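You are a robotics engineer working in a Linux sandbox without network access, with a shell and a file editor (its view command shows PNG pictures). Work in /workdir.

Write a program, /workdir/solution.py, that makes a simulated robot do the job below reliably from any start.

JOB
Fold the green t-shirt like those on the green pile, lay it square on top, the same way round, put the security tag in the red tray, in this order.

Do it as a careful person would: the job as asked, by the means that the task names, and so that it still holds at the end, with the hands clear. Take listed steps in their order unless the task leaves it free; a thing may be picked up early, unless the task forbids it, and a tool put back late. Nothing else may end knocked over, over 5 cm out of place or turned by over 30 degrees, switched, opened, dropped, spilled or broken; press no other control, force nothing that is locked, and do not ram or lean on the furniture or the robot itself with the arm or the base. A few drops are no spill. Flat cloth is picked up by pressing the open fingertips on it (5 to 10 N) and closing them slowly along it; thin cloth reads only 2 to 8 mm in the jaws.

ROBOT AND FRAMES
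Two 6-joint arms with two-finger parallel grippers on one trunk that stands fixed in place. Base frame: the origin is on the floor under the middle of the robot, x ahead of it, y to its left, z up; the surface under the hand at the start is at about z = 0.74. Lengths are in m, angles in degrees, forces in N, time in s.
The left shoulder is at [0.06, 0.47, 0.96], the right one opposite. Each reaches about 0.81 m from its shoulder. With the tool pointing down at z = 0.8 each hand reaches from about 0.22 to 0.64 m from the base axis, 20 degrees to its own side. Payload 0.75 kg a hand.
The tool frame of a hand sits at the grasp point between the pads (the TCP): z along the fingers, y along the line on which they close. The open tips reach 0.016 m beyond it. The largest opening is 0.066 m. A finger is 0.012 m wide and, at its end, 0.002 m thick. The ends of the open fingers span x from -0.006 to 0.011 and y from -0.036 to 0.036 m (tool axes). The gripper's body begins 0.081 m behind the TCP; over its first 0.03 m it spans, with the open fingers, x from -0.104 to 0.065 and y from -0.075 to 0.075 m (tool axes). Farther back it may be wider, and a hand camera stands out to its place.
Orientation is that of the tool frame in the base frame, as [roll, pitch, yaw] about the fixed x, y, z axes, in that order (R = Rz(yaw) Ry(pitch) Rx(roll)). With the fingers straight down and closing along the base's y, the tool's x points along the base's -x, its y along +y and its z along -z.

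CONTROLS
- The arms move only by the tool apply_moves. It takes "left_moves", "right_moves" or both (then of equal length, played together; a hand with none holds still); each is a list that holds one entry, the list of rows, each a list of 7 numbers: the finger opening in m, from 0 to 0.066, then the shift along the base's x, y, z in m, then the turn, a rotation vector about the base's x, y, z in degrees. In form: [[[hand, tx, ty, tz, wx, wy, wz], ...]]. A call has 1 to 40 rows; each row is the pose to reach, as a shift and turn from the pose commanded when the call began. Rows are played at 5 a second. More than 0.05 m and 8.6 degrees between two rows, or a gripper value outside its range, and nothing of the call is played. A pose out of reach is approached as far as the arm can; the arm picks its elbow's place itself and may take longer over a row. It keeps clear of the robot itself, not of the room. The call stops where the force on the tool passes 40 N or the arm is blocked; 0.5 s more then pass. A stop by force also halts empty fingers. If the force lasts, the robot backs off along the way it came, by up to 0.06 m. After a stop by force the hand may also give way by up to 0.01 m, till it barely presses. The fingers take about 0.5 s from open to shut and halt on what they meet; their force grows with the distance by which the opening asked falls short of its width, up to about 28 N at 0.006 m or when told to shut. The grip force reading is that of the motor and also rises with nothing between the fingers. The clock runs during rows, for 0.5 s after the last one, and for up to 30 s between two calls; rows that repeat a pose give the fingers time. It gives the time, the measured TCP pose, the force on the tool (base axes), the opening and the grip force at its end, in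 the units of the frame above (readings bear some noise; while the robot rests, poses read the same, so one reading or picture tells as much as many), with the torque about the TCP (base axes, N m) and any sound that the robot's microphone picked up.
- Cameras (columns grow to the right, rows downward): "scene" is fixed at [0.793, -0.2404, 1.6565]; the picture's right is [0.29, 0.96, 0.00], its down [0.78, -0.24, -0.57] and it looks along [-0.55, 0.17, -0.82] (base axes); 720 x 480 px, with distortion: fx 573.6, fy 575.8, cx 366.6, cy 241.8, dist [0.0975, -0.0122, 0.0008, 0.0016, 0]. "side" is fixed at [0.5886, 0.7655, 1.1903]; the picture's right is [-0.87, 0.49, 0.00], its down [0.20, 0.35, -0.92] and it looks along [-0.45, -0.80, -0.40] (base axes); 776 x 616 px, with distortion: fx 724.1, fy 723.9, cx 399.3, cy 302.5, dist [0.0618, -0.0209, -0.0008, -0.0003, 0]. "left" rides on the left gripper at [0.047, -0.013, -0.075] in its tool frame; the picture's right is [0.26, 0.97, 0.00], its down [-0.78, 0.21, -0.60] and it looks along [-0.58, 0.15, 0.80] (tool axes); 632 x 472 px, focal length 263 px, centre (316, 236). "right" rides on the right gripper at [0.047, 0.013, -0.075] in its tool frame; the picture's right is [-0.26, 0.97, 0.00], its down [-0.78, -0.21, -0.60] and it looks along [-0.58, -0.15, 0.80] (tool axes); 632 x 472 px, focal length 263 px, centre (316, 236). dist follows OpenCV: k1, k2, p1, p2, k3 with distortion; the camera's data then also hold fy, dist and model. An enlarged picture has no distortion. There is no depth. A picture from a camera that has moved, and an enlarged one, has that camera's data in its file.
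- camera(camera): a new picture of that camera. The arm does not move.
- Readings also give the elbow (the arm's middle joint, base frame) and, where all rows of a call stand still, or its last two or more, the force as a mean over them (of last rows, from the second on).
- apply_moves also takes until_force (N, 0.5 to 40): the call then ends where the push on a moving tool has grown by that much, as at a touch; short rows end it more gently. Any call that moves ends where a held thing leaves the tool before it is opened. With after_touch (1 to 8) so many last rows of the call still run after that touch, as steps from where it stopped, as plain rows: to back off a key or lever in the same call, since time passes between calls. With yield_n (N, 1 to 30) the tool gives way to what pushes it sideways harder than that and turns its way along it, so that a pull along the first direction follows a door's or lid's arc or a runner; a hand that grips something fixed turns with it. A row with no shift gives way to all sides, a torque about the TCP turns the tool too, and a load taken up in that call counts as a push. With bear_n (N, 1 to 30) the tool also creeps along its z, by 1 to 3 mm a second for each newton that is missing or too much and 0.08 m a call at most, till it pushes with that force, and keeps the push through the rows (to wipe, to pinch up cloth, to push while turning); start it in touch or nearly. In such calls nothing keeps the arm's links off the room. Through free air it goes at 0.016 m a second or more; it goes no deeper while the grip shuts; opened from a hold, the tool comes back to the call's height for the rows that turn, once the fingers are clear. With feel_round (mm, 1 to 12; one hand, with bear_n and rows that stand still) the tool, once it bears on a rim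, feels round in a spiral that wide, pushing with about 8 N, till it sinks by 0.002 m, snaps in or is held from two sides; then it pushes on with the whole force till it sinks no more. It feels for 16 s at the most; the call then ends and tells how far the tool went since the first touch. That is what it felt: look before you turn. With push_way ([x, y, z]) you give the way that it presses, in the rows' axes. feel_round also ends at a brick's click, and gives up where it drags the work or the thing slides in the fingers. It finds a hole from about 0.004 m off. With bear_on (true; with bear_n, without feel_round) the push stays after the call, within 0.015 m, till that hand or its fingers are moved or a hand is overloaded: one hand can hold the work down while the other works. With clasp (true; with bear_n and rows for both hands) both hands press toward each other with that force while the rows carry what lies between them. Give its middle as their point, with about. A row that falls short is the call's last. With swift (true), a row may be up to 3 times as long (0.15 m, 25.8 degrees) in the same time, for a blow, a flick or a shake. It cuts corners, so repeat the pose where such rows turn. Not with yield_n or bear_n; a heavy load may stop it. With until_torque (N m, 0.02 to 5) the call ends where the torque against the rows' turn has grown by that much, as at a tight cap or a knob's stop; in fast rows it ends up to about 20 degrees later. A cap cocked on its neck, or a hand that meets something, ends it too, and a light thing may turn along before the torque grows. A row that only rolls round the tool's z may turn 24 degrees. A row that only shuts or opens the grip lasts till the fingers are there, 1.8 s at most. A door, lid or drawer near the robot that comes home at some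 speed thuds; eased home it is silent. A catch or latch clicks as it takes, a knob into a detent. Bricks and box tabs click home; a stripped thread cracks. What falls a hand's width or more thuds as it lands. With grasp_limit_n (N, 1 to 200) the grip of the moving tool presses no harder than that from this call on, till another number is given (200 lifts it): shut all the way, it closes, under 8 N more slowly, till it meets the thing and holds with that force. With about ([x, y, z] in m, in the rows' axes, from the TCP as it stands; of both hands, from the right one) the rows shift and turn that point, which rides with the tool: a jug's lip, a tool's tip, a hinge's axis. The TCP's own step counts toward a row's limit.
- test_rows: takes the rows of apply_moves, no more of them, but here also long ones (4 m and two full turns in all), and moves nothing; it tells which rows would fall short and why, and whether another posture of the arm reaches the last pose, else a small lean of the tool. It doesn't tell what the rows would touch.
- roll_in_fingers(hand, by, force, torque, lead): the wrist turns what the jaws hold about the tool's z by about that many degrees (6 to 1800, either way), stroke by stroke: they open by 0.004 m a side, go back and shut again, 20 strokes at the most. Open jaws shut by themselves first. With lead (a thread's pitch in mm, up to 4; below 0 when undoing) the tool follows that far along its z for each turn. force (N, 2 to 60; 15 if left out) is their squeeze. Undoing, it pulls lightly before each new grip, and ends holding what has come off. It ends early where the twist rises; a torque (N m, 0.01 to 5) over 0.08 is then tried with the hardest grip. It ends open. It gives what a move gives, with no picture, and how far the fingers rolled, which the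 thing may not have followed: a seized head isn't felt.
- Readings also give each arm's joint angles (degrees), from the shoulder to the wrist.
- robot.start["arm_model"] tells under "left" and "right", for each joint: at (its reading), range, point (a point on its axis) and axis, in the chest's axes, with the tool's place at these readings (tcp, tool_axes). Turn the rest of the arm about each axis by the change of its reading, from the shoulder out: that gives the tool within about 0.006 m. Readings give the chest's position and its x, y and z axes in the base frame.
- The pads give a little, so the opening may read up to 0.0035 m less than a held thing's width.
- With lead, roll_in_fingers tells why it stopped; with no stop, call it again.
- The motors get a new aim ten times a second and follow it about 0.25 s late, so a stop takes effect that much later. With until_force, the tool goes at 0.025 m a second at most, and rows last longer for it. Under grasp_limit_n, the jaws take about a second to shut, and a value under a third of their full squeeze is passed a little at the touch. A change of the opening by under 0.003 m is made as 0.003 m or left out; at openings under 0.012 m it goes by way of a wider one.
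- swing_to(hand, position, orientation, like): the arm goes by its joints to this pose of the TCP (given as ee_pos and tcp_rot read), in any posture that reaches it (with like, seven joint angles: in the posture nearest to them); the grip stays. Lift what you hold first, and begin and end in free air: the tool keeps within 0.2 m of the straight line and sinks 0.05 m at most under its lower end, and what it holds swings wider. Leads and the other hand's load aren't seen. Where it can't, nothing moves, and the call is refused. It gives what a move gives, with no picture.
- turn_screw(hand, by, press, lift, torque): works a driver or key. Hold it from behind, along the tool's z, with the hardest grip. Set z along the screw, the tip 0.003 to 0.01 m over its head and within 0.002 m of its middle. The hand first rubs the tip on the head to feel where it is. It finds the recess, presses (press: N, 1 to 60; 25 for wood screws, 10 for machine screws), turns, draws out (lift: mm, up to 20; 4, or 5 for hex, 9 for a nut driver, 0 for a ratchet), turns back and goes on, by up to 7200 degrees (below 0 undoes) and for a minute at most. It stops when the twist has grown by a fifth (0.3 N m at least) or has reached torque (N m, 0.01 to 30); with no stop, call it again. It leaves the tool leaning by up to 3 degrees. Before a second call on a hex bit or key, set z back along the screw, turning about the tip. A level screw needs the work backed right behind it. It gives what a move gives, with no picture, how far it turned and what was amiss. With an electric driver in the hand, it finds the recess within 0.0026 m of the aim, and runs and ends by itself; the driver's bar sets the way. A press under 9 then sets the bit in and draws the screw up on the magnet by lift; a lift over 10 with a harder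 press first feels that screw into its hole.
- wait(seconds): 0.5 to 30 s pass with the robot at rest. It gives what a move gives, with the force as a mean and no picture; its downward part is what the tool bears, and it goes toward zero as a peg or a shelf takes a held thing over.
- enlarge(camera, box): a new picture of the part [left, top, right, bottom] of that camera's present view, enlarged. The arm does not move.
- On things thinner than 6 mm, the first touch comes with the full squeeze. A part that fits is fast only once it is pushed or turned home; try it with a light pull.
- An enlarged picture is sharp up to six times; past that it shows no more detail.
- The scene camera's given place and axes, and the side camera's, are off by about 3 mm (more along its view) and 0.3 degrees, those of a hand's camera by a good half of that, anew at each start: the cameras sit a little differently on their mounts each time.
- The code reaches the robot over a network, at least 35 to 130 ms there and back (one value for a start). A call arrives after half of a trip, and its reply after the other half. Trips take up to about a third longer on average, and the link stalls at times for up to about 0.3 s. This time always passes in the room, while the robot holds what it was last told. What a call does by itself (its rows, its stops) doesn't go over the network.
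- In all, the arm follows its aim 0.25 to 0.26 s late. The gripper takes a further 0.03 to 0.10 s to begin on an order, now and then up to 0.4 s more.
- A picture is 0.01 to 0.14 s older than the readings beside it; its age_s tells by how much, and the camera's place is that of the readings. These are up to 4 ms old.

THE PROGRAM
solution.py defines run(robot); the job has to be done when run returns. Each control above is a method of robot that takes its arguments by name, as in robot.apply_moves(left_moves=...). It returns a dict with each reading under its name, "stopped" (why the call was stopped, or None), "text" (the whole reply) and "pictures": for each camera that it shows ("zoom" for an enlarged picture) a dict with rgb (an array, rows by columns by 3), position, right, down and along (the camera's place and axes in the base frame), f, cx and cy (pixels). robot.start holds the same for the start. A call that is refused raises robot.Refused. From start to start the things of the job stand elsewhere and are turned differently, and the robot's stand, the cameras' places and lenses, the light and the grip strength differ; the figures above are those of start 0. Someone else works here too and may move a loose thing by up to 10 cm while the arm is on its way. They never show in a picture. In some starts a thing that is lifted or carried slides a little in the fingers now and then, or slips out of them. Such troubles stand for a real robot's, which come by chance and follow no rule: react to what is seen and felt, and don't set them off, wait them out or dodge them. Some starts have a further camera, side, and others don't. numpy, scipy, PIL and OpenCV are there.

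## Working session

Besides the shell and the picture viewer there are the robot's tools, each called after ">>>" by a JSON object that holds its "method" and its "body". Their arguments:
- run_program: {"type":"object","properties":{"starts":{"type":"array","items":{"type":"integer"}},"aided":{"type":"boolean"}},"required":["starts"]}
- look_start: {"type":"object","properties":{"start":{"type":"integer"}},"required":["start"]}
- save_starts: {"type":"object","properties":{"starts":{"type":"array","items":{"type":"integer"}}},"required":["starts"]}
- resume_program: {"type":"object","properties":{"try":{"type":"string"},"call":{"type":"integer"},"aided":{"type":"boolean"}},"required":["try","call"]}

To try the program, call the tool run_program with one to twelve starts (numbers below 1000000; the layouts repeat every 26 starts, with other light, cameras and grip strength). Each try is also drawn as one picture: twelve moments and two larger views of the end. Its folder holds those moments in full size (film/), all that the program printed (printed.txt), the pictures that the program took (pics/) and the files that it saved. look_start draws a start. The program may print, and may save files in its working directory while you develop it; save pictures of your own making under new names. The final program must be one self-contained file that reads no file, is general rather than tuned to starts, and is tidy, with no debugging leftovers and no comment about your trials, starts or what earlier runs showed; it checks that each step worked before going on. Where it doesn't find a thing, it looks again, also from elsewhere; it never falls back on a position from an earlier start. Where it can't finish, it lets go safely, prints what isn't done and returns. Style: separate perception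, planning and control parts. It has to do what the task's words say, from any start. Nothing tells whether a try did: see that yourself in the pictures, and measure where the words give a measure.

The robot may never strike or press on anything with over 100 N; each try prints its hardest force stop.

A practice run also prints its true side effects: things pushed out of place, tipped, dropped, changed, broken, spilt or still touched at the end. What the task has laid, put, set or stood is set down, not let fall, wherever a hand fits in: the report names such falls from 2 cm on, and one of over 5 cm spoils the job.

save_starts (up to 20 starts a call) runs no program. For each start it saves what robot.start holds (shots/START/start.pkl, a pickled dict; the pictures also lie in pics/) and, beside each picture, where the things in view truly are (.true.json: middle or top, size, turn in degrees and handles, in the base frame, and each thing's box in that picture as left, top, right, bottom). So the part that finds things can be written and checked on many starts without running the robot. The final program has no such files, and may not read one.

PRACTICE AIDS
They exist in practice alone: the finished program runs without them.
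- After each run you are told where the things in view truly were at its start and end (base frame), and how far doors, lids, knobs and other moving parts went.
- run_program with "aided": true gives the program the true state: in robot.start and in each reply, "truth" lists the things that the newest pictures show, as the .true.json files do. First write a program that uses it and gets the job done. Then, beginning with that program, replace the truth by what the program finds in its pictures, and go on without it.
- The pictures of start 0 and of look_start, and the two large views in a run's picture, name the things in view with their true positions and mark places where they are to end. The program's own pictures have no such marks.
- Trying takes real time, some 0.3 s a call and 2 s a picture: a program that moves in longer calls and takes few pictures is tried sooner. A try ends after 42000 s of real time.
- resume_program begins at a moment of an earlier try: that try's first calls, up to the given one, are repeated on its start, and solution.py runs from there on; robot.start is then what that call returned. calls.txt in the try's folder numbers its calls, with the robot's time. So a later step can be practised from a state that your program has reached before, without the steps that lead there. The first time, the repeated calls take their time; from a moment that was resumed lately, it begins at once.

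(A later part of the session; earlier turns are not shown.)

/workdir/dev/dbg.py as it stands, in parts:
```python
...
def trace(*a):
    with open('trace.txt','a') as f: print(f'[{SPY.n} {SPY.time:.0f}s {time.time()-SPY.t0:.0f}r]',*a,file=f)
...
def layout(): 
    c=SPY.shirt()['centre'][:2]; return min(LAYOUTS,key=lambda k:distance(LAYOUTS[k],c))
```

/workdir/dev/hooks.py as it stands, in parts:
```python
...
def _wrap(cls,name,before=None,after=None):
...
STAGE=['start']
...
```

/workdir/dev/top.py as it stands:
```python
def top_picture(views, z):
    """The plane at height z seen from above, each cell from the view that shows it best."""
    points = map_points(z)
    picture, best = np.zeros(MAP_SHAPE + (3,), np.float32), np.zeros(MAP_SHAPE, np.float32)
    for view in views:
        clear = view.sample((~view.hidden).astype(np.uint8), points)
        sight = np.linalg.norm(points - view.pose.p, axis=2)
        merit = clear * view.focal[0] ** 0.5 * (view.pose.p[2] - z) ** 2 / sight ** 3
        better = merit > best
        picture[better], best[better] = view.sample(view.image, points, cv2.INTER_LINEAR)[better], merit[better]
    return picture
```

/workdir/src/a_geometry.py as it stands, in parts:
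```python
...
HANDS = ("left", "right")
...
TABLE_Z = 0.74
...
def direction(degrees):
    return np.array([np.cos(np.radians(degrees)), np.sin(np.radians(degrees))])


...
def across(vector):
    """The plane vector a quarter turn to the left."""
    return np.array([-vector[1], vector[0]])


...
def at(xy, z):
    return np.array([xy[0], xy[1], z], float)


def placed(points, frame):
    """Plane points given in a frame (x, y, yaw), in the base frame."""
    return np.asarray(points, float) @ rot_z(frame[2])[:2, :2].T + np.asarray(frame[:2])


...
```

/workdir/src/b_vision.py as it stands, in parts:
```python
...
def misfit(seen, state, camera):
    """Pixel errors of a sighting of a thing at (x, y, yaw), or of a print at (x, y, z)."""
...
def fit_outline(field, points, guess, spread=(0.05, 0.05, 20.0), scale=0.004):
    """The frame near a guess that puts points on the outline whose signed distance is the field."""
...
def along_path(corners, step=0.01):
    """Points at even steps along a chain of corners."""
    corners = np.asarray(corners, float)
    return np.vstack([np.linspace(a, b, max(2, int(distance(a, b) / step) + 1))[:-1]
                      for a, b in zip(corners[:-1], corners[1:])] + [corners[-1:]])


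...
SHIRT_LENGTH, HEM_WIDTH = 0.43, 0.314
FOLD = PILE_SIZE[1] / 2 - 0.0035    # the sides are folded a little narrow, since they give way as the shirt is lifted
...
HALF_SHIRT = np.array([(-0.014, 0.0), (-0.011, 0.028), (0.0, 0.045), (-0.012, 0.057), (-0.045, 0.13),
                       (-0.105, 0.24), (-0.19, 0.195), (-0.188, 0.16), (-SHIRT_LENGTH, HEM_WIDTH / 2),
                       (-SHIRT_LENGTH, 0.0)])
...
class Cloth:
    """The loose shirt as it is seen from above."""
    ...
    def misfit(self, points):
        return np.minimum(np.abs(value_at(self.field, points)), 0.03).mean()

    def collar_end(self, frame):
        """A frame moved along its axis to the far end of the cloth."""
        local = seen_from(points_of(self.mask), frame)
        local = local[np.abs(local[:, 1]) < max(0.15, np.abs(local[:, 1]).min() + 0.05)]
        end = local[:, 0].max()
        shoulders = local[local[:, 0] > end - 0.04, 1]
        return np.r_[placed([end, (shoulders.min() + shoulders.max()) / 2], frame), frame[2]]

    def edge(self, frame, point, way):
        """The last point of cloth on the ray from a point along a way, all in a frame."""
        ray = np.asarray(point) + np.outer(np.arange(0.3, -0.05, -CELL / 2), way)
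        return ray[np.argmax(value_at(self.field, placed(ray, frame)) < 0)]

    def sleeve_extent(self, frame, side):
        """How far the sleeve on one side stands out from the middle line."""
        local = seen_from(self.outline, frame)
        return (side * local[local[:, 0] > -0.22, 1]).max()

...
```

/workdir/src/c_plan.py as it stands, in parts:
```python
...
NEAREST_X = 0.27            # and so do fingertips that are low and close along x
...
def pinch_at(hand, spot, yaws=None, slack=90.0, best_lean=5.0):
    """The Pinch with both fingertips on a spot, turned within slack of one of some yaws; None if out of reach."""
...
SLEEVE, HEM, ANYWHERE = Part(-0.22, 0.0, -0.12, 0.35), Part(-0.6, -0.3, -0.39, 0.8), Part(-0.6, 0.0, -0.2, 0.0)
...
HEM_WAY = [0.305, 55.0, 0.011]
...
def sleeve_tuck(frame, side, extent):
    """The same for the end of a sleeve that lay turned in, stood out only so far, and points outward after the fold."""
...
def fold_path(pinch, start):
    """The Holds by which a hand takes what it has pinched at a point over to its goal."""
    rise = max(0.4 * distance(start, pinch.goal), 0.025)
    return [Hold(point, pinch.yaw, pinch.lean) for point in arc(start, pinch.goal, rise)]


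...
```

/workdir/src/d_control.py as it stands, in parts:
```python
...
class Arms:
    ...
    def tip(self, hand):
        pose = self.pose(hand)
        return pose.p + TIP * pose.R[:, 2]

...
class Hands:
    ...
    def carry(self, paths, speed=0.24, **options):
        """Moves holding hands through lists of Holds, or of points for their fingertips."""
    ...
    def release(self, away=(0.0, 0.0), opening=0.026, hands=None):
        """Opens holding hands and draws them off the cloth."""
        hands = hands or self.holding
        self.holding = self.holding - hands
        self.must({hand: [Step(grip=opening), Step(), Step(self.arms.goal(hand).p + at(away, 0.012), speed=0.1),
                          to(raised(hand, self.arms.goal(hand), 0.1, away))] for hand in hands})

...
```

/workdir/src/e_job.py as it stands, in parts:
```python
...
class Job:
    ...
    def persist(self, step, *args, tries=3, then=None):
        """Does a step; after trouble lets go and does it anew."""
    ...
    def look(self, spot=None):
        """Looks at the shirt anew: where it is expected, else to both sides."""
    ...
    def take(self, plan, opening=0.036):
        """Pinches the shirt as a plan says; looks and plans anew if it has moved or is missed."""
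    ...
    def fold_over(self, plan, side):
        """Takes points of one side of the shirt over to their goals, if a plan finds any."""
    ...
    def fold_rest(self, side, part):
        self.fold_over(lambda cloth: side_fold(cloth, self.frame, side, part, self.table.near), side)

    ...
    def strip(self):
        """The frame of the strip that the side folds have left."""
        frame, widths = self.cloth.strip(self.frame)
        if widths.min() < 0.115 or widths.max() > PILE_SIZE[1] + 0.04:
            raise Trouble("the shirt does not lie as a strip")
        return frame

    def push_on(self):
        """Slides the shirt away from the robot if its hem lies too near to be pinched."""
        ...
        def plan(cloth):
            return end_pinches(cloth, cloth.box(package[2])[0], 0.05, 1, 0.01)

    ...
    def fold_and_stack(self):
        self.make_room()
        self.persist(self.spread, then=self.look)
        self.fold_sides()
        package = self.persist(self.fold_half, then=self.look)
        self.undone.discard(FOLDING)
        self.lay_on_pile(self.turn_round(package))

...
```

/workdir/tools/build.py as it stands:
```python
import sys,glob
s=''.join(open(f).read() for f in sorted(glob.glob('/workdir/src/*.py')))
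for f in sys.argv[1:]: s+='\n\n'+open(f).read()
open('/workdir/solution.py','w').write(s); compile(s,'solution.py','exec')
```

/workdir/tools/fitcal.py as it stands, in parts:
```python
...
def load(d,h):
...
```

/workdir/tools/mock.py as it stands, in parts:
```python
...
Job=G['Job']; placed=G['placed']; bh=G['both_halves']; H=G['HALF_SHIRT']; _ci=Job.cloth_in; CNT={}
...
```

```bash
cd /workdir && cat dev/dbg.py; python3 - <<'E'
import pickle
L=pickle.load(open('/workdir/tools/layouts.pkl','rb'))
print(type(L), list(L.items())[0] if isinstance(L,dict) else L[0])
E
grep -n "^HALF_SHIRT\|^HEM_\|^FOLD\|^SHIRT_\|^SETTL\|^PILE_" -A1 src/*.py | cut -c1-200; diff old/src029/e_job.py src/e_job.py; sed -n '/^class Cloth/,/^def find_cloth/p' src/b_vision.py
```

```text
import pickle, time, re
np.set_printoptions(precision=3, suppress=True, linewidth=200)
class Spy:
    def __init__(s,robot):
        s.r=robot; s.start=robot.start; s.Refused=robot.Refused; s.n=0; s.truth=robot.start.get('truth'); s.t0=time.time(); s.time=robot.start.get('time_s',0)
    def __getattr__(s,name):
        def f(**k):
            r=getattr(s.r,name)(**k); s.n+=1
            if r.get('truth'): s.truth=r['truth']
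            s.time=r.get('time_s',s.time); s.last=r
            if name=='apply_moves' and not r.get('stopped'):
                for l in r['text'].split('\n'):
                    if any(w in l for w in ('short','reach','ended')):
                        by=[float(x) for x in re.findall(r'short by ([\d.]+) m',l)]
                        i=max(l.find('out of reach'),l.find('ended'),l.find('short')-60,0)
                        if not by or max(by)>0.02 or 'stretched' not in l: trace('NOTE',l[i:i+170])
            if r.get('stopped'): trace('STOP',name,r['stopped'])
            return r
        return f
    def shirt(s):
        for t in s.truth or []:
            if t['name']=='green t-shirt': s._s=t
        return getattr(s,'_s',None)
SPY=None
def trace(*a):
    with open('trace.txt','a') as f: print(f'[{SPY.n} {SPY.time:.0f}s {time.time()-SPY.t0:.0f}r]',*a,file=f)
def spy(robot):
    global SPY; SPY=Spy(robot); return SPY
def state(tag,arms):
    t=SPY.shirt()
    trace(tag,*[f"{h[0]}{arms.tip(h)} w{arms.width(h)*1000:.1f}/{arms.state[h+'_gripper_force']:.0f} Fz{arms.state[h+'_wrist_force'][2]}" for h in HANDS],
      *(['\n      own',*t['own_corners'],'neck',t['neck'],'open',t['lies_open'],'top',t['top_z']] if t else []))
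def bgr(img): return np.clip(img[:,:,::-1]*225,0,255).astype(np.uint8)
def upright(m): return np.ascontiguousarray(m[::-1,::-1])
def px(p): c=cells_of(p); return (int(round(MAP_SHAPE[1]-1-c[1])),int(round(MAP_SHAPE[0]-1-c[0])))
NSHOT=[0]
def shot(tag,views,marks=(),lines=(),z=TABLE_Z+0.005):
    im=upright(bgr(top_picture([v for v in views if v.name in HANDS] or views,z))).copy(); t=SPY.shirt()
    if t:
        for i,c in enumerate(t['own_corners']+[t['neck']]): cv2.putText(im,'0123n'[i],np.array(px(c[:2]))+[-4,4],0,0.4,(255,0,255),1)
    for m in marks: cv2.circle(im,px(m[:2]),4,(0,0,255),1)
    for l in lines: cv2.polylines(im,[np.array([px(p) for p in l])],True,(255,0,0),1)
    NSHOT[0]+=1; name=f'm{SPY.n:03d}_{tag}'
    cv2.imwrite(name+'.png',im)
    pickle.dump(([(v.name,cv2.imencode('.jpg',np.clip(v.image*200,0,255).astype(np.uint8),[1,97,cv2.IMWRITE_JPEG_SAMPLING_FACTOR,cv2.IMWRITE_JPEG_SAMPLING_FACTOR_444])[1],np.packbits(v.hidden),tuple(v.pose),v.focal,v.centre,v.dist) for v in views],t),open(name+'.pkl','wb'))

LAYOUTS={0: [0.485, 0.009], 1: [0.404, 0.125], 2: [0.466, -0.165], 3: [0.411, -0.118], 4: [0.431, -0.163], 5: [0.514, -0.091], 6: [0.47, 0.168], 7: [0.425, -0.086], 8: [0.489, 0.224], 9: [0.513, -0.209], 10: [0.393, 0.035], 11: [0.515, -0.09], 12: [0.549, 0.164], 13: [0.483, -0.13], 14: [0.418, -0.068], 15: [0.604, -0.102], 16: [0.461, 0.154], 17: [0.553, -0.184], 18: [0.373, 0.032], 19: [0.457, -0.089], 20: [0.509, 0.153], 21: [0.495, 0.029], 22: [0.429, -0.072], 23: [0.485, -0.194], 24: [0.452, 0.067], 25: [0.445, 0.061]}
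def layout(): 
    c=SPY.shirt()['centre'][:2]; return min(LAYOUTS,key=lambda k:distance(LAYOUTS[k],c))
<class 'dict'> (0, [0.23, 0.586, [0.511, -0.396, 13.0], [0.336, 0.31, 15.507], [0.304, -0.45, 2.544]])
src/b_vision.py:183:PILE_SIZE, PILE_TOP = (0.229, 0.189), TABLE_Z + 0.062
src/b_vision.py-184-STACK_TOP = PILE_TOP + 0.032        # with the folded shirt on it
--
src/b_vision.py:444:SHIRT_LENGTH, HEM_WIDTH = 0.43, 0.314
src/b_vision.py:445:FOLD = PILE_SIZE[1] / 2 - 0.0035    # the sides are folded a little narrow, since they give way as the shirt is lifted
src/b_vision.py:446:HEM_FOLDED = 0.15           # the hem is folded narrower still, so that its corners stay inside
src/b_vision.py:447:SETTLING = 0.006                    # a package grows by so much as it is laid on the pile
src/b_vision.py:448:HEM_MISFIT = 0.008
src/b_vision.py:449:HALF_SHIRT = np.array([(-0.014, 0.0), (-0.011, 0.028), (0.0, 0.045), (-0.012, 0.057), (-0.045, 0.13),
src/b_vision.py-450-                       (-0.105, 0.24), (-0.19, 0.195), (-0.188, 0.16), (-SHIRT_LENGTH, HEM_WIDTH / 2),
--
src/c_plan.py:16:PILE_GYRATION = 0.08        # the mean distance of the pile's friction from its middle
src/c_plan.py-17-
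--
src/c_plan.py:250:SHIRT_OUTLINE = both_halves(HALF_SHIRT)
src/c_plan.py-251-BODY_OUTLINE = both_halves(HALF_SHIRT[[0, 1, 2, 3, 4, 7, 8, 9]])
--
src/c_plan.py:428:HEM_WAY = [0.305, 55.0, 0.011]
src/c_plan.py-429-
--
src/e_job.py:7:FOLDING, STACKING, TAG_AWAY = "fold the shirt", "lay it square on the pile", "put the tag in the tray"
src/e_job.py:8:PILE_BACK, TRAY_BACK = "put the pile back", "put the tray back"
src/e_job.py-9-COLLAR_SLACK = 0.019        # so far the laid shirt's collar may lie off the pile's middle line
330,331c330,331
<     def fold_over(self, plan, height, side=None):
<         """Takes a point of the shirt over to its goal, if a plan finds one; the side given is then folded in."""
---
>     def fold_over(self, plan, side):
>         """Takes points of one side of the shirt over to their goals, if a plan finds any."""
334,338c334,337
<         pinch, = self.take(plan)
<         start, goal = self.arms.tip(pinch.hand), at(pinch.goal, TABLE_Z + height)
<         self.hands.carry({pinch.hand: arc(start, goal, max(0.4 * distance(start, goal), 0.025))}, 0.16)
<         self.hands.release(0.012 * unit(goal - start)[:2])
<         self.folded |= {side} - {None}
---
>         pinches = self.take(plan)
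>         self.hands.carry({pinch.hand: fold_path(pinch, self.arms.tip(pinch.hand)) for pinch in pinches}, 0.16)
>         self.hands.release(-0.015 * side * across(direction(self.frame[2])))
>         self.folded.add(side)
341,342c340
<     def fold_in(self, side, part):
<         """Folds in what stands out on a part of one side."""
---
>     def fold_side(self, side):
344,347c342,346
<         self.fold_over(lambda cloth: side_fold(cloth, self.frame, side, part, self.table.near),
<                        0.03 if side < 0 and part is not HEM else 0.018, side)
<         if part is SLEEVE and extent > HEM_WIDTH / 2 - 0.02:
<             self.fold_over(lambda cloth: sleeve_tuck(self.frame, side, extent), 0.03)
---
>         self.fold_over(lambda cloth: whole_side_fold(cloth, self.frame, side, self.table.near), side)
>         self.fold_over(lambda cloth: sleeve_tuck(self.frame, side, extent), side)
> 
>     def fold_rest(self, side, part):
>         self.fold_over(lambda cloth: side_fold(cloth, self.frame, side, part, self.table.near), side)
350,353c349,352
<         """Folds both sides in, so that a strip as wide as the pile is left."""
<         for part in (SLEEVE, HEM, ANYWHERE):
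<             for side in (1, -1):
<                 self.persist(self.fold_in, side, part, then=self.look)
---
>         """Folds both sides in, and then what still stands out, so that a strip as wide as the pile is left."""
>         for side in (1, -1):
>             self.persist(self.fold_side, side, then=self.look)
>         for part in (HEM, ANYWHERE):
354a354,356
>             for side in (1, -1):
>                 self.persist(self.fold_rest, side, part, then=self.look)
>         self.push_on()
416c418
<         self.hands.release(-0.012 * direction(self.pile[2]), 0.03)
---
>         self.hands.release(-0.025 * direction(self.pile[2]), 0.03)
class Cloth:
    """The loose shirt as it is seen from above."""

    def __init__(self, mask, printed):
        self.mask, self.printed = mask, printed
        self.field = signed_distance(mask)
        self.outline = outline_of(mask)
        self.centre = points_of(mask).mean(0)
        self.area = mask.sum() * CELL ** 2

    def share(self, polygon, near_edge):
        """The part of a polygon, as far as it lies on the table, that the cloth covers."""
        inside = region(np.maximum(polygon, [near_edge + 0.005, -1.0]))
        return (inside & self.mask).sum() / max(inside.sum(), 1)

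    def inward(self, point, radius=0.03):
        """The way into the cloth from a point of its outline."""
        cells = points_of(self.mask)
        return unit(cells[np.linalg.norm(cells - point, axis=1) < radius].mean(0) - point)

    def tips(self):
        """The points that stand out from the bulk, the sharpest first."""
        out = value_at(signed_distance(opened(self.mask, 0.045 / CELL)), self.outline)
        out = ndimage.gaussian_filter1d(out + 0.1 * np.linalg.norm(self.outline - self.centre, axis=1), 2, mode="wrap")
        peaks = np.flatnonzero(out == ndimage.maximum_filter1d(out, 41, mode="wrap"))
        return self.outline[peaks[np.argsort(-out[peaks])]]

    def hems(self):
        """Frames of straight edges as wide as the hem with square sides, x into the cloth, with their misfit."""
        half = HEM_WIDTH / 2
        shape = along_path([(0.12, half), (0.0, half), (0.0, -half), (0.12, -half)])
        found = []
        for yaw in range(0, 360, 20):
            local = seen_from(self.outline, (0.0, 0.0, yaw))
            end = local[local[:, 0] < local[:, 0].min() + 0.08]
            guess = np.r_[placed([local[:, 0].min() + 0.02, (end[:, 1].min() + end[:, 1].max()) / 2], (0, 0, yaw)), yaw]
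            frame = fit_outline(self.field, shape, guess)
            if all(distance(frame[:2], other[:2]) > 0.05 for _, other in found):
                found.append((self.misfit(placed(shape, frame)), frame))
        return sorted(found, key=lambda item: item[0])

    def handle(self, rank):
        """The tip to hang the shirt from: its left sleeve's if it lies open enough to tell, else one by its rank."""
        misfit, hem = self.hems()[0] if self.area > 0.1 else (1.0, None)
        if misfit > HEM_MISFIT:
            return self.tips().take(rank, axis=0, mode="wrap")
        return self.outline[np.argmax(seen_from(self.outline, hem) @ (0.5, -1.0 if self.printed else 1.0))]

    def trailing(self, held):
        """The point of the outline farthest from where the shirt is held, rather one near the robot."""
        return max(self.outline, key=lambda point: distance(point, held) - 0.35 * point[0])

    def corner(self, frame, way):
        """The point of the outline that lies farthest out one way, near the origin of a frame."""
        near = self.outline[np.linalg.norm(self.outline - frame[:2], axis=1) < 0.07]
        return near[np.argmax(seen_from(near, frame) @ way)] if len(near) else np.asarray(frame[:2])

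    def fit(self, guess, folded=()):
        """The frame of the spread shirt, of which the sides given as +1 or -1 are folded in."""
        crease = along_path([(-0.05, FOLD), (-0.3, FOLD)])
        side = np.vstack([along_path(HALF_SHIRT[3:5]), along_path([HALF_SHIRT[7], (-0.38, HEM_WIDTH / 2)])])
        collar = along_path(np.vstack([HALF_SHIRT[:4], [(-0.022, 0.08)]]), 0.004)
        shape = np.vstack([np.vstack([collar, crease if sign in folded else side]) * [1, sign] for sign in (1, -1)])
        frames = [fit_outline(self.field, shape, start) for start in (guess, self.collar_end(guess))]
        return min(frames, key=lambda frame: self.misfit(placed(shape, frame)))

    def misfit(self, points):
        return np.minimum(np.abs(value_at(self.field, points)), 0.03).mean()

    def collar_end(self, frame):
        """A frame moved along its axis to the far end of the cloth."""
        local = seen_from(points_of(self.mask), frame)
        local = local[np.abs(local[:, 1]) < max(0.15, np.abs(local[:, 1]).min() + 0.05)]
        end = local[:, 0].max()
        shoulders = local[local[:, 0] > end - 0.04, 1]
        return np.r_[placed([end, (shoulders.min() + shoulders.max()) / 2], frame), frame[2]]

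    def edge(self, frame, point, way):
        """The last point of cloth on the ray from a point along a way, all in a frame."""
        ray = np.asarray(point) + np.outer(np.arange(0.3, -0.05, -CELL / 2), way)
        return ray[np.argmax(value_at(self.field, placed(ray, frame)) < 0)]

    def sleeve_extent(self, frame, side):
        """How far the sleeve on one side stands out from the middle line."""
        local = seen_from(self.outline, frame)
        return (side * local[local[:, 0] > -0.22, 1]).max()

    def collar_depth(self, frame):
        """How far the lower of the collar's points stands out beyond the neck between them."""
        ends = [np.array([self.edge(frame, (-0.05, v), (1.0, 0.0))[0] for v in np.linspace(*span, 9)])
                for span in ((-0.064, -0.03), (-0.02, 0.02), (0.03, 0.064))]
        return min(ends[0].max(), ends[2].max()) - np.median(ends[1])

    def strip(self, frame):
        """The frame on the middle line of the shirt with its sides folded in, and its widths along it."""
        lengths = np.linspace(-0.06, -0.38, 17)
        sides = np.array([[self.edge(frame, (u, 0.0), (0.0, side))[1] for u in lengths] for side in (1, -1)])
        slope, offset = np.polyfit(lengths, sides.mean(0), 1)
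        return np.r_[placed([0.0, offset], frame), frame[2] + np.degrees(np.arctan(slope))], sides[0] - sides[1]

    def box(self, yaw):
        """The frame and size of the rectangle, turned about as given, that fits the cloth best."""
        def tightest(angle):
            local = seen_from(self.outline, (0.0, 0.0, angle))
            low, high = np.percentile(local, (4, 96), axis=0)
            return np.prod(high - low), np.r_[placed((low + high) / 2, (0.0, 0.0, angle)), angle], high - low

        return min((tightest(angle) for angle in yaw + np.arange(-40.0, 40.5)), key=lambda box: box[0])[1:]

    def still_in(self, view, spot):
        """Whether a picture shows the cloth around a spot where it was."""
        cells = spot[:2] + CELL * 2 * (np.indices((31, 31)).transpose(1, 2, 0) - 15)
        classes = view.sample(view.classes, np.dstack([cells, np.full(cells.shape[:2], spot[2] + 0.004)]))
        depth = value_at(self.field, cells)
        return ((classes == PLAIN) & (depth < -0.012) | (classes == GREEN) & (depth > 0.03)).mean() < 0.08


def find_cloth(views, solids, z=TABLE_Z + 0.004):
```

```bash
cd /workdir && python3 - <<'E'
import pickle
L=pickle.load(open('/workdir/tools/layouts.pkl','rb'))
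print({k:round(v[0],2) for k,v in L.items()})
E
cat > dev/force.py <<'E'
VAR={0:'B',3:'C',4:'B',5:'C',8:'B',20:'C',10:'A',11:'D',16:'D',21:'A',24:'B',12:'B'}
V=['?']
def _variant(s,r,*a):
    V[0]=VAR.get(layout(),'B'); trace('variant',V[0])
    global HEM_FOLDED
    HEM_FOLDED={'A':0.205,'D':0.19,'B':0.165,'C':0.165}[V[0]]
    if V[0]=='D': HEM_WAY[:]=[0.345,35.0,0.011]
_wrap(Job,'__init__',after=_variant)
def _fit(self, guess, folded=()):
    crease = along_path([(-0.05, FOLD), (-0.3, FOLD)])
    sleeve = along_path(HALF_SHIRT[3:5])
    side = np.vstack([sleeve, along_path([HALF_SHIRT[7], (-0.38, HEM_WIDTH / 2)])])
    slant = np.vstack([sleeve, along_path([(-0.22,0.145), (-0.38, 0.095)])])
    collar = along_path(np.vstack([HALF_SHIRT[:4], [(-0.022, 0.08)]]), 0.004)
    shape = np.vstack([np.vstack([collar, crease if sign in folded else slant if 2*sign in folded else side]) * [1, sign] for sign in (1, -1)])
    frames = [fit_outline(self.field, shape, start) for start in (guess, self.collar_end(guess))]
    return min(frames, key=lambda frame: self.misfit(placed(shape, frame)))
Cloth.fit=_fit
_wrap(Cloth,'fit',after=lambda s,r,*a,**k: trace('fit',r))
def own_corner(cloth, frame, side, near_edge):
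    def side_spot(u): return cloth.edge(frame, (u, 0.0), (0.0, side)) - [0.0, side * 0.011]
    hem = cloth.edge(frame, side_spot(-0.33) - [0.0, 0.015 * side], (-1.0, 0.0))
    u = hem[0] + max(0.02, max(near_edge + 0.018, NEAREST_X) - placed(hem, frame)[0])
    v = side_spot(u)[1]
    pinch = pinch_at(HANDS[::side][0], placed([u, v], frame), [frame[2]], 40.0)
    return [pinch._replace(goal=at(placed([u+0.025, side * HEM_FOLDED - v], frame), TABLE_Z + 0.018))] if pinch else []
def _fold_over(self, plan, side, mark=1):
    if not plan(self.cloth): return
    pinches = self.take(plan)
    self.hands.carry({pinch.hand: fold_path(pinch, self.arms.tip(pinch.hand)) for pinch in pinches}, 0.16)
    if len(pinches)==2: self.hands.release(hands={pinches[1].hand})
    self.hands.release(-0.012 * side * across(direction(self.frame[2])))
    self.folded.add(side*mark)
    self.look()
Job.fold_over=_fold_over
def _corner(J,side): J.fold_over(lambda c: own_corner(c,J.frame,side,J.table.near),side,2)
def _sleeve(J,side):
    extent = J.cloth.sleeve_extent(J.frame, side)
    J.fold_rest(side,SLEEVE); J.fold_over(lambda cloth: sleeve_tuck(J.frame, side, extent), side)
def _fold_sides(J):
    STAGE[0]='side'; trace('==','side')
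    steps={'B':[(_corner,1),(_sleeve,1),(_corner,-1),(_sleeve,-1)],'C':[(_corner,1),(_corner,-1),(_sleeve,1),(_sleeve,-1)]}.get(V[0],[(Job.fold_side,1),(Job.fold_side,-1)])
    for f,side in steps: J.persist(f,J,side,then=J.look)
    for part in (HEM, ANYWHERE):
        J.push_on()
        for side in (1, -1): J.persist(J.fold_rest, side, part, then=J.look)
    J.push_on()
Job.fold_sides=_fold_sides
Job.strip=lambda J:J.cloth.strip(J.frame)[0]
def _do(J):
    J.persist(J.survey,tries=2); J.fold_and_stack()
Job.do=_do
E
python3 tools/build.py dev/top.py dev/dbg.py dev/hooks.py dev/force.py; for s in 0 16; do timeout 500 python3 tools/mock.py $s 2>&1 | tail -4 | cut -c1-220; grep variant /tmp/mock/$s/trace.txt; awk '/== side/{f=1} /== half/{exit} f' /tmp/mock/$s/trace.txt | grep -E 'pinch ' | cut -c1-200; done
```

```text
{0: 0.23, 12: 0.32, 14: 0.24, 15: 0.32, 16: 0.23, 2: 0.28, 22: 0.23, 23: 0.24, 7: 0.23, 8: 0.28, 10: 0.23, 18: 0.23, 19: 0.23, 21: 0.24, 24: 0.23, 25: 0.23, 3: 0.23, 5: 0.24, 9: 0.24, 11: 0.27, 13: 0.23, 1: 0.23, 17: 0.27, 20: 0.28}
Not done: lay it square on the pile; put the pile back; put the tag in the tray; put the tray back
ok 255.0000000000001
[0 0s 0r] variant B
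[84 108s 16r] pinch left [0.289 0.162 0.74 ] -0 5
[97 125s 16r] pinch right [ 0.289 -0.131  0.74 ] -0 5
[110 142s 16r] pinch right [ 0.593 -0.213  0.74 ] 3 5
Not done: lay it square on the pile; put the pile back; put the tag in the tray; put the tray back
ok 271.60000000000014
[0 0s 0r] variant D
[91 121s 16r] pinch left [0.593 0.245 0.74 ] -0 5 right [0.345 0.164 0.74 ] 45 40
[106 141s 16r] pinch right [ 0.585 -0.207  0.74 ] -0 5 left [ 0.345 -0.131  0.74 ] -35 30
[120 161s 16r] pinch right [ 0.312 -0.131  0.74 ] 0 5
```

>>> {"method": "run_program", "body": {"starts": [260,263,264,265,268,270,271,272,276,280,281,284], "aided": true}}

```text
start 260: the program ran to its end; ended at 406 s after 243 calls; force stops 0; side effects: gt pile was pushed out of place; picture: runs/031_start260/film.png
truly, at the start (base frame, m): green t-shirt middle [0.485, 0.009, 0.768], its own corners (two of the hem, then the upper outer ends) [[0.538, -0.048, 0.742], [0.448, -0.013, 0.741], [0.547, 0.069, 0.741], [0.531, 0.026, 0.777]], the middle of its top edge [0.521, 0.034, 0.769], 22% lying open; security tag middle [0.309, -0.449, 0.751], turned 12.0 degrees; red tray top [0.339, 0.314, 0.744], turned 105.0 degrees; folded green t-shirt middle [0.516, -0.397, 0.792], turned -78.0 degrees; folded green t-shirt middle [0.522, -0.399, 0.771], turned -77.0 degrees; folded green t-shirt middle [0.527, -0.391, 0.75], turned -79.0 degrees; red tray middle [0.339, 0.314, 0.755], turned -75.0 degrees
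truly, at the end (base frame, m): green t-shirt middle [0.39, -0.208, 0.815], its own corners (two of the hem, then the upper outer ends) [[0.406, -0.101, 0.743], [0.44, -0.274, 0.804], [0.437, -0.173, 0.82], [0.426, -0.137, 0.809]], the middle of its top edge [0.531, -0.196, 0.803], 33% lying open; security tag middle [0.29, -0.495, 0.751], turned 11.0 degrees; red tray top [0.334, 0.397, 0.744], turned 90.0 degrees; red tray middle [0.334, 0.397, 0.755], turned -90.0 degrees; folded green t-shirt middle [0.412, -0.205, 0.792], turned -76.0 degrees; folded green t-shirt middle [0.419, -0.208, 0.771], turned -75.0 degrees; folded green t-shirt middle [0.423, -0.199, 0.75], turned -78.0 degrees
Not done: lay it square on the pile; put the pile back; put the tag in the tray; put the tray back

start 263: the program ran to its end; ended at 395 s after 231 calls; force stops 0; side effects: gt pile was pushed out of place; picture: runs/031_start263/film.png
truly, at the start (base frame, m): green t-shirt middle [0.411, -0.118, 0.768], its own corners (two of the hem, then the upper outer ends) [[0.479, -0.155, 0.742], [0.383, -0.15, 0.741], [0.453, -0.041, 0.741], [0.45, -0.087, 0.776]], the middle of its top edge [0.438, -0.082, 0.769], 22% lying open; security tag middle [0.325, -0.407, 0.751], turned 148.0 degrees; red tray top [0.354, 0.108, 0.744], turned 69.0 degrees; red tray middle [0.354, 0.108, 0.755], turned -111.0 degrees; folded green t-shirt middle [0.504, -0.589, 0.792], turned -76.0 degrees; folded green t-shirt middle [0.51, -0.592, 0.771], turned -74.0 degrees; folded green t-shirt middle [0.514, -0.583, 0.75], turned -77.0 degrees
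truly, at the end (base frame, m): green t-shirt middle [0.393, -0.208, 0.817], its own corners (two of the hem, then the upper outer ends) [[0.436, -0.128, 0.808], [0.442, -0.293, 0.814], [0.435, -0.141, 0.815], [0.433, -0.19, 0.806]], the middle of its top edge [0.526, -0.171, 0.797], 31% lying open; security tag middle [0.288, -0.63, 0.751], turned 148.0 degrees; red tray middle [0.334, 0.374, 0.755], turned -90.0 degrees; folded green t-shirt middle [0.413, -0.212, 0.792], turned -74.0 degrees; folded green t-shirt middle [0.42, -0.217, 0.771], turned -73.0 degrees; folded green t-shirt middle [0.423, -0.208, 0.75], turned -75.0 degrees
Not done: put the pile back; put the tag in the tray; put the tray back

start 264: the program ran to its end; ended at 425 s after 269 calls; force stops 1, the hardest at 40 N; side effects: gt pile was pushed out of place; picture: runs/031_start264/film.png
truly, at the start (base frame, m): green t-shirt middle [0.431, -0.163, 0.768], its own corners (two of the hem, then the upper outer ends) [[0.469, -0.231, 0.742], [0.391, -0.175, 0.741], [0.507, -0.12, 0.741], [0.481, -0.157, 0.777]], the middle of its top edge [0.473, -0.147, 0.769], 22% lying open; security tag middle [0.274, -0.598, 0.751], turned 174.0 degrees; red tray top [0.476, 0.201, 0.744], turned 64.0 degrees; folded green t-shirt middle [0.489, -0.501, 0.792], turned -76.0 degrees; folded green t-shirt middle [0.495, -0.504, 0.771], turned -75.0 degrees; folded green t-shirt middle [0.499, -0.495, 0.75], turned -77.0 degrees; red tray middle [0.476, 0.201, 0.755], turned -116.0 degrees
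truly, at the end (base frame, m): green t-shirt middle [0.403, -0.195, 0.816], its own corners (two of the hem, then the upper outer ends) [[0.47, -0.135, 0.815], [0.506, -0.238, 0.813], [0.418, -0.159, 0.82], [0.429, -0.163, 0.811]], the middle of its top edge [0.522, -0.184, 0.804], 31% lying open; security tag middle [0.274, -0.598, 0.751], turned 174.0 degrees; red tray top [0.329, 0.322, 0.744], turned 90.0 degrees; red tray middle [0.329, 0.322, 0.755], turned -90.0 degrees; folded green t-shirt middle [0.417, -0.195, 0.792], turned -75.0 degrees; folded green t-shirt middle [0.423, -0.199, 0.771], turned -74.0 degrees; folded green t-shirt middle [0.428, -0.19, 0.75], turned -77.0 degrees
Not done: put the pile back; put the tag in the tray; put the tray back

start 265: the program ran to its end; ended at 445 s after 267 calls; force stops 0; side effects: gt pile was pushed out of place; picture: runs/031_start265/film.png
truly, at the start (base frame, m): green t-shirt middle [0.514, -0.091, 0.768], its own corners (two of the hem, then the upper outer ends) [[0.576, -0.138, 0.742], [0.482, -0.119, 0.741], [0.565, -0.021, 0.741], [0.557, -0.066, 0.776]], the middle of its top edge [0.545, -0.06, 0.769], 22% lying open; security tag middle [0.303, -0.31, 0.751], turned -161.0 degrees; red tray top [0.417, 0.186, 0.744], turned 83.0 degrees; red tray middle [0.417, 0.186, 0.755], turned -97.0 degrees; folded green t-shirt middle [0.561, -0.52, 0.792], turned -102.0 degrees; folded green t-shirt middle [0.563, -0.534, 0.771], turned -101.0 degrees; folded green t-shirt middle [0.569, -0.527, 0.75], turned -104.0 degrees
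truly, at the end (base frame, m): green t-shirt middle [0.4, -0.172, 0.818], its own corners (two of the hem, then the upper outer ends) [[0.463, -0.097, 0.815], [0.473, -0.218, 0.811], [0.434, -0.133, 0.817], [0.437, -0.142, 0.809]], the middle of its top edge [0.525, -0.162, 0.804], 29% lying open; security tag middle [0.287, -0.53, 0.751], turned -161.0 degrees; red tray top [0.333, 0.393, 0.744], turned 90.0 degrees; red tray middle [0.333, 0.393, 0.755], turned -90.0 degrees; folded green t-shirt middle [0.413, -0.168, 0.792], turned -78.0 degrees; folded green t-shirt middle [0.42, -0.17, 0.771], turned -77.0 degrees; folded green t-shirt middle [0.424, -0.162, 0.75], turned -80.0 degrees
Not done: put the pile back; put the tag in the tray; put the tray back

start 268: the program ran to its end; ended at 451 s after 274 calls; force stops 0; side effects: gt pile was pushed out of place; picture: runs/031_start268/film.png
truly, at the start (base frame, m): green t-shirt middle [0.489, 0.224, 0.768], its own corners (two of the hem, then the upper outer ends) [[0.527, 0.156, 0.742], [0.449, 0.212, 0.741], [0.565, 0.268, 0.741], [0.539, 0.23, 0.776]], the middle of its top edge [0.531, 0.24, 0.769], 22% lying open; security tag middle [0.478, -0.378, 0.751], turned -50.0 degrees; red tray top [0.498, 0.406, 0.744], turned 112.0 degrees; red tray middle [0.498, 0.406, 0.755], turned -68.0 degrees; folded green t-shirt middle [0.531, -0.17, 0.792], turned -99.0 degrees; folded green t-shirt middle [0.533, -0.183, 0.771], turned -98.0 degrees; folded green t-shirt middle [0.539, -0.179, 0.75], turned -100.0 degrees
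truly, at the end (base frame, m): green t-shirt middle [0.389, -0.177, 0.819], its own corners (two of the hem, then the upper outer ends) [[0.463, -0.102, 0.807], [0.412, -0.231, 0.813], [0.462, -0.192, 0.825], [0.424, -0.128, 0.82]], the middle of its top edge [0.517, -0.144, 0.804], 28% lying open; security tag middle [0.336, -0.497, 0.751], turned -51.0 degrees; red tray top [0.498, 0.406, 0.744], turned 112.0 degrees; red tray middle [0.498, 0.406, 0.755], turned -68.0 degrees; folded green t-shirt middle [0.411, -0.171, 0.792], turned -79.0 degrees; folded green t-shirt middle [0.418, -0.172, 0.771], turned -78.0 degrees; folded green t-shirt middle [0.422, -0.164, 0.75], turned -80.0 degrees
Not done: put the pile back; put the tag in the tray

start 270: the program ran to its end; ended at 371 s after 231 calls; force stops 0; side effects: gt pile was pushed out of place; picture: runs/031_start270/film.png
truly, at the start (base frame, m): green t-shirt middle [0.393, 0.035, 0.768], its own corners (two of the hem, then the upper outer ends) [[0.451, -0.017, 0.742], [0.359, 0.01, 0.741], [0.45, 0.101, 0.741], [0.438, 0.057, 0.777]], the middle of its top edge [0.427, 0.064, 0.769], 22% lying open; security tag middle [0.298, -0.203, 0.751], turned 24.0 degrees; red tray top [0.419, 0.318, 0.744], turned 60.0 degrees; red tray middle [0.419, 0.318, 0.755], turned -120.0 degrees; folded green t-shirt middle [0.503, -0.312, 0.792], turned -69.0 degrees; folded blue t-shirt middle [0.74, 0.485, 0.812], turned -90.0 degrees; folded green t-shirt middle [0.509, -0.319, 0.771], turned -68.0 degrees
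truly, at the end (base frame, m): green t-shirt middle [0.388, -0.232, 0.818], its own corners (two of the hem, then the upper outer ends) [[0.442, -0.198, 0.807], [0.436, -0.307, 0.804], [0.427, -0.157, 0.815], [0.445, -0.248, 0.808]], the middle of its top edge [0.519, -0.196, 0.804], 29% lying open; security tag middle [0.298, -0.477, 0.751], turned 24.0 degrees; red tray top [0.332, 0.396, 0.744], turned 90.0 degrees; red tray middle [0.332, 0.396, 0.755], turned -90.0 degrees; folded green t-shirt middle [0.418, -0.224, 0.792], turned -68.0 degrees; folded green t-shirt middle [0.424, -0.233, 0.771], turned -67.0 degrees; folded green t-shirt middle [0.427, -0.223, 0.75], turned -69.0 degrees
Not done: put the pile back; put the tag in the tray; put the tray back

start 271: the program ran to its end; ended at 373 s after 222 calls; force stops 0; side effects: gt pile was pushed out of place; picture: runs/031_start271/film.png
truly, at the start (base frame, m): green t-shirt middle [0.515, -0.09, 0.768], its own corners (two of the hem, then the upper outer ends) [[0.562, -0.152, 0.742], [0.476, -0.108, 0.741], [0.584, -0.037, 0.741], [0.563, -0.078, 0.777]], the middle of its top edge [0.554, -0.069, 0.769], 22% lying open; security tag middle [0.329, -0.282, 0.751], turned -108.0 degrees; red tray top [0.39, 0.236, 0.744], turned 113.0 degrees; red tray middle [0.39, 0.236, 0.755], turned -67.0 degrees; folded green t-shirt middle [0.622, -0.377, 0.792], turned -73.0 degrees; folded green t-shirt middle [0.628, -0.382, 0.771], turned -72.0 degrees; folded green t-shirt middle [0.632, -0.372, 0.75], turned -75.0 degrees
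truly, at the end (base frame, m): green t-shirt middle [0.383, -0.213, 0.82], its own corners (two of the hem, then the upper outer ends) [[0.441, -0.163, 0.814], [0.431, -0.295, 0.804], [0.444, -0.165, 0.82], [0.417, -0.172, 0.81]], the middle of its top edge [0.51, -0.208, 0.804], 28% lying open; security tag middle [0.312, -0.437, 0.751], turned -108.0 degrees; red tray top [0.374, 0.392, 0.744], turned 90.0 degrees; red tray middle [0.374, 0.392, 0.755], turned -90.0 degrees; folded green t-shirt middle [0.413, -0.214, 0.792], turned -73.0 degrees; folded green t-shirt middle [0.419, -0.219, 0.771], turned -71.0 degrees; folded green t-shirt middle [0.423, -0.21, 0.75], turned -74.0 degrees
Not done: lay it square on the pile; put the pile back; put the tag in the tray; put the tray back

start 272: the program ran to its end; ended at 405 s after 254 calls; force stops 0; side effects: gt pile was pushed out of place; picture: runs/031_start272/film.png
truly, at the start (base frame, m): green t-shirt middle [0.549, 0.164, 0.768], its own corners (two of the hem, then the upper outer ends) [[0.62, 0.132, 0.742], [0.524, 0.13, 0.741], [0.584, 0.244, 0.741], [0.586, 0.198, 0.776]], the middle of its top edge [0.573, 0.202, 0.769], 22% lying open; security tag middle [0.458, -0.169, 0.751], turned 29.0 degrees; red tray top [0.464, 0.42, 0.744], turned 76.0 degrees; red tray middle [0.464, 0.42, 0.755], turned -104.0 degrees; folded green t-shirt middle [0.554, -0.339, 0.792], turned -72.0 degrees; folded green t-shirt middle [0.56, -0.345, 0.771], turned -71.0 degrees; folded green t-shirt middle [0.563, -0.335, 0.75], turned -74.0 degrees
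truly, at the end (base frame, m): green t-shirt middle [0.394, -0.21, 0.814], its own corners (two of the hem, then the upper outer ends) [[0.438, -0.101, 0.804], [0.397, -0.326, 0.76], [0.409, -0.193, 0.816], [0.435, -0.135, 0.811]], the middle of its top edge [0.539, -0.19, 0.804], 34% lying open; security tag middle [0.36, -0.528, 0.751], turned 29.0 degrees; red tray top [0.464, 0.42, 0.744], turned 76.0 degrees; red tray middle [0.464, 0.42, 0.755], turned -104.0 degrees; folded green t-shirt middle [0.428, -0.191, 0.792], turned -70.0 degrees; folded green t-shirt middle [0.435, -0.198, 0.771], turned -69.0 degrees; folded green t-shirt middle [0.438, -0.188, 0.75], turned -72.0 degrees
Not done: lay it square on the pile; put the pile back; put the tag in the tray

start 276: the program ran to its end; ended at 405 s after 242 calls; force stops 0; side effects: none; picture: runs/031_start276/film.png
truly, at the start (base frame, m): green t-shirt middle [0.461, 0.154, 0.768], its own corners (two of the hem, then the upper outer ends) [[0.509, 0.093, 0.742], [0.423, 0.135, 0.741], [0.528, 0.209, 0.741], [0.509, 0.168, 0.777]], the middle of its top edge [0.499, 0.177, 0.769], 22% lying open; security tag middle [0.35, -0.375, 0.751], turned 173.0 degrees; red tray top [0.382, 0.363, 0.744], turned 63.0 degrees; red tray middle [0.382, 0.363, 0.755], turned -117.0 degrees; folded green t-shirt middle [0.422, -0.182, 0.792], turned -101.0 degrees; folded green t-shirt middle [0.424, -0.197, 0.771], turned -100.0 degrees; folded green t-shirt middle [0.43, -0.19, 0.75], turned -102.0 degrees
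truly, at the end (base frame, m): green t-shirt middle [0.384, -0.211, 0.818], its own corners (two of the hem, then the upper outer ends) [[0.445, -0.119, 0.801], [0.432, -0.253, 0.806], [0.44, -0.17, 0.808], [0.419, -0.212, 0.81]], the middle of its top edge [0.52, -0.189, 0.804], 29% lying open; security tag middle [0.314, -0.508, 0.751], turned 175.0 degrees; red tray top [0.329, 0.394, 0.744], turned 90.0 degrees; red tray middle [0.329, 0.394, 0.755], turned -90.0 degrees; folded green t-shirt middle [0.42, -0.216, 0.792], turned -82.0 degrees; folded green t-shirt middle [0.427, -0.218, 0.771], turned -81.0 degrees; folded green t-shirt middle [0.432, -0.212, 0.75], turned -83.0 degrees
Not done: lay it square on the pile; put the pile back; put the tag in the tray; put the tray back

start 280: the program ran to its end; ended at 414 s after 260 calls; force stops 0; side effects: gt pile was pushed out of place; picture: runs/031_start280/film.png
truly, at the start (base frame, m): green t-shirt middle [0.509, 0.153, 0.768], its own corners (two of the hem, then the upper outer ends) [[0.574, 0.109, 0.742], [0.479, 0.124, 0.741], [0.557, 0.226, 0.741], [0.551, 0.18, 0.776]], the middle of its top edge [0.539, 0.186, 0.769], 22% lying open; security tag middle [0.408, -0.153, 0.751], turned 160.0 degrees; red tray top [0.377, 0.383, 0.744], turned 60.0 degrees; red tray middle [0.377, 0.383, 0.755], turned -120.0 degrees; folded green t-shirt middle [0.633, -0.2, 0.792], turned -98.0 degrees; folded green t-shirt middle [0.635, -0.213, 0.771], turned -97.0 degrees; folded green t-shirt middle [0.641, -0.21, 0.75], turned -100.0 degrees
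truly, at the end (base frame, m): green t-shirt middle [0.378, -0.169, 0.818], its own corners (two of the hem, then the upper outer ends) [[0.409, -0.108, 0.813], [0.432, -0.242, 0.817], [0.404, -0.161, 0.808], [0.444, -0.136, 0.815]], the middle of its top edge [0.517, -0.17, 0.804], 32% lying open; security tag middle [0.313, -0.401, 0.751], turned 159.0 degrees; red tray top [0.373, 0.396, 0.744], turned 90.0 degrees; red tray middle [0.373, 0.396, 0.755], turned -90.0 degrees; folded green t-shirt middle [0.409, -0.168, 0.792], turned -78.0 degrees; folded green t-shirt middle [0.415, -0.169, 0.771], turned -77.0 degrees; folded green t-shirt middle [0.42, -0.161, 0.75], turned -79.0 degrees
Not done: lay it square on the pile; put the pile back; put the tag in the tray; put the tray back

start 281: the program ran to its end; ended at 375 s after 235 calls; force stops 0; side effects: gt pile was pushed out of place; picture: runs/031_start281/film.png
truly, at the start (base frame, m): green t-shirt middle [0.495, 0.029, 0.768], its own corners (two of the hem, then the upper outer ends) [[0.561, -0.012, 0.742], [0.465, -0.001, 0.741], [0.541, 0.103, 0.741], [0.536, 0.058, 0.777]], the middle of its top edge [0.524, 0.063, 0.769], 22% lying open; security tag middle [0.343, -0.251, 0.751], turned -153.0 degrees; red tray top [0.335, 0.282, 0.744], turned 106.0 degrees; red tray middle [0.335, 0.282, 0.755], turned -74.0 degrees; folded green t-shirt middle [0.557, -0.39, 0.792], turned -115.0 degrees; folded green t-shirt middle [0.555, -0.394, 0.771], turned -114.0 degrees; folded green t-shirt middle [0.563, -0.39, 0.75], turned -117.0 degrees
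truly, at the end (base frame, m): green t-shirt middle [0.365, -0.173, 0.816], its own corners (two of the hem, then the upper outer ends) [[0.381, -0.066, 0.77], [0.419, -0.283, 0.795], [0.443, -0.127, 0.804], [0.394, -0.146, 0.803]], the middle of its top edge [0.499, -0.127, 0.804], 33% lying open; security tag middle [0.278, -0.426, 0.751], turned -153.0 degrees; red tray top [0.333, 0.393, 0.744], turned 90.0 degrees; red tray middle [0.333, 0.393, 0.755], turned -90.0 degrees; folded green t-shirt middle [0.398, -0.173, 0.792], turned -78.0 degrees; folded green t-shirt middle [0.404, -0.174, 0.771], turned -77.0 degrees; folded green t-shirt middle [0.409, -0.167, 0.75], turned -80.0 degrees
Not done: put the pile back; put the tag in the tray; put the tray back

start 284: the program ran to its end; ended at 391 s after 239 calls; force stops 0; side effects: gt pile was pushed out of place; picture: runs/031_start284/film.png
truly, at the start (base frame, m): green t-shirt middle [0.452, 0.067, 0.768], its own corners (two of the hem, then the upper outer ends) [[0.49, -0.001, 0.742], [0.412, 0.055, 0.741], [0.528, 0.11, 0.741], [0.502, 0.073, 0.777]], the middle of its top edge [0.494, 0.083, 0.769], 22% lying open; security tag middle [0.257, -0.436, 0.751], turned -49.0 degrees; red tray top [0.371, 0.301, 0.744], turned 87.0 degrees; folded green t-shirt middle [0.452, -0.36, 0.792], turned -61.0 degrees; folded green t-shirt middle [0.458, -0.369, 0.771], turned -60.0 degrees; folded green t-shirt middle [0.46, -0.361, 0.75], turned -63.0 degrees; red tray middle [0.371, 0.301, 0.755], turned -93.0 degrees
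truly, at the end (base frame, m): green t-shirt middle [0.385, -0.245, 0.818], its own corners (two of the hem, then the upper outer ends) [[0.421, -0.158, 0.813], [0.411, -0.331, 0.807], [0.456, -0.215, 0.812], [0.424, -0.182, 0.807]], the middle of its top edge [0.515, -0.186, 0.804], 31% lying open; security tag middle [0.257, -0.436, 0.751], turned -49.0 degrees; red tray top [0.328, 0.396, 0.744], turned 90.0 degrees; red tray middle [0.328, 0.396, 0.755], turned -90.0 degrees; folded green t-shirt middle [0.413, -0.238, 0.792], turned -62.0 degrees; folded green t-shirt middle [0.419, -0.248, 0.771], turned -60.0 degrees; folded green t-shirt middle [0.422, -0.241, 0.75], turned -63.0 degrees
Not done: lay it square on the pile; put the pile back; put the tag in the tray; put the tray back
```

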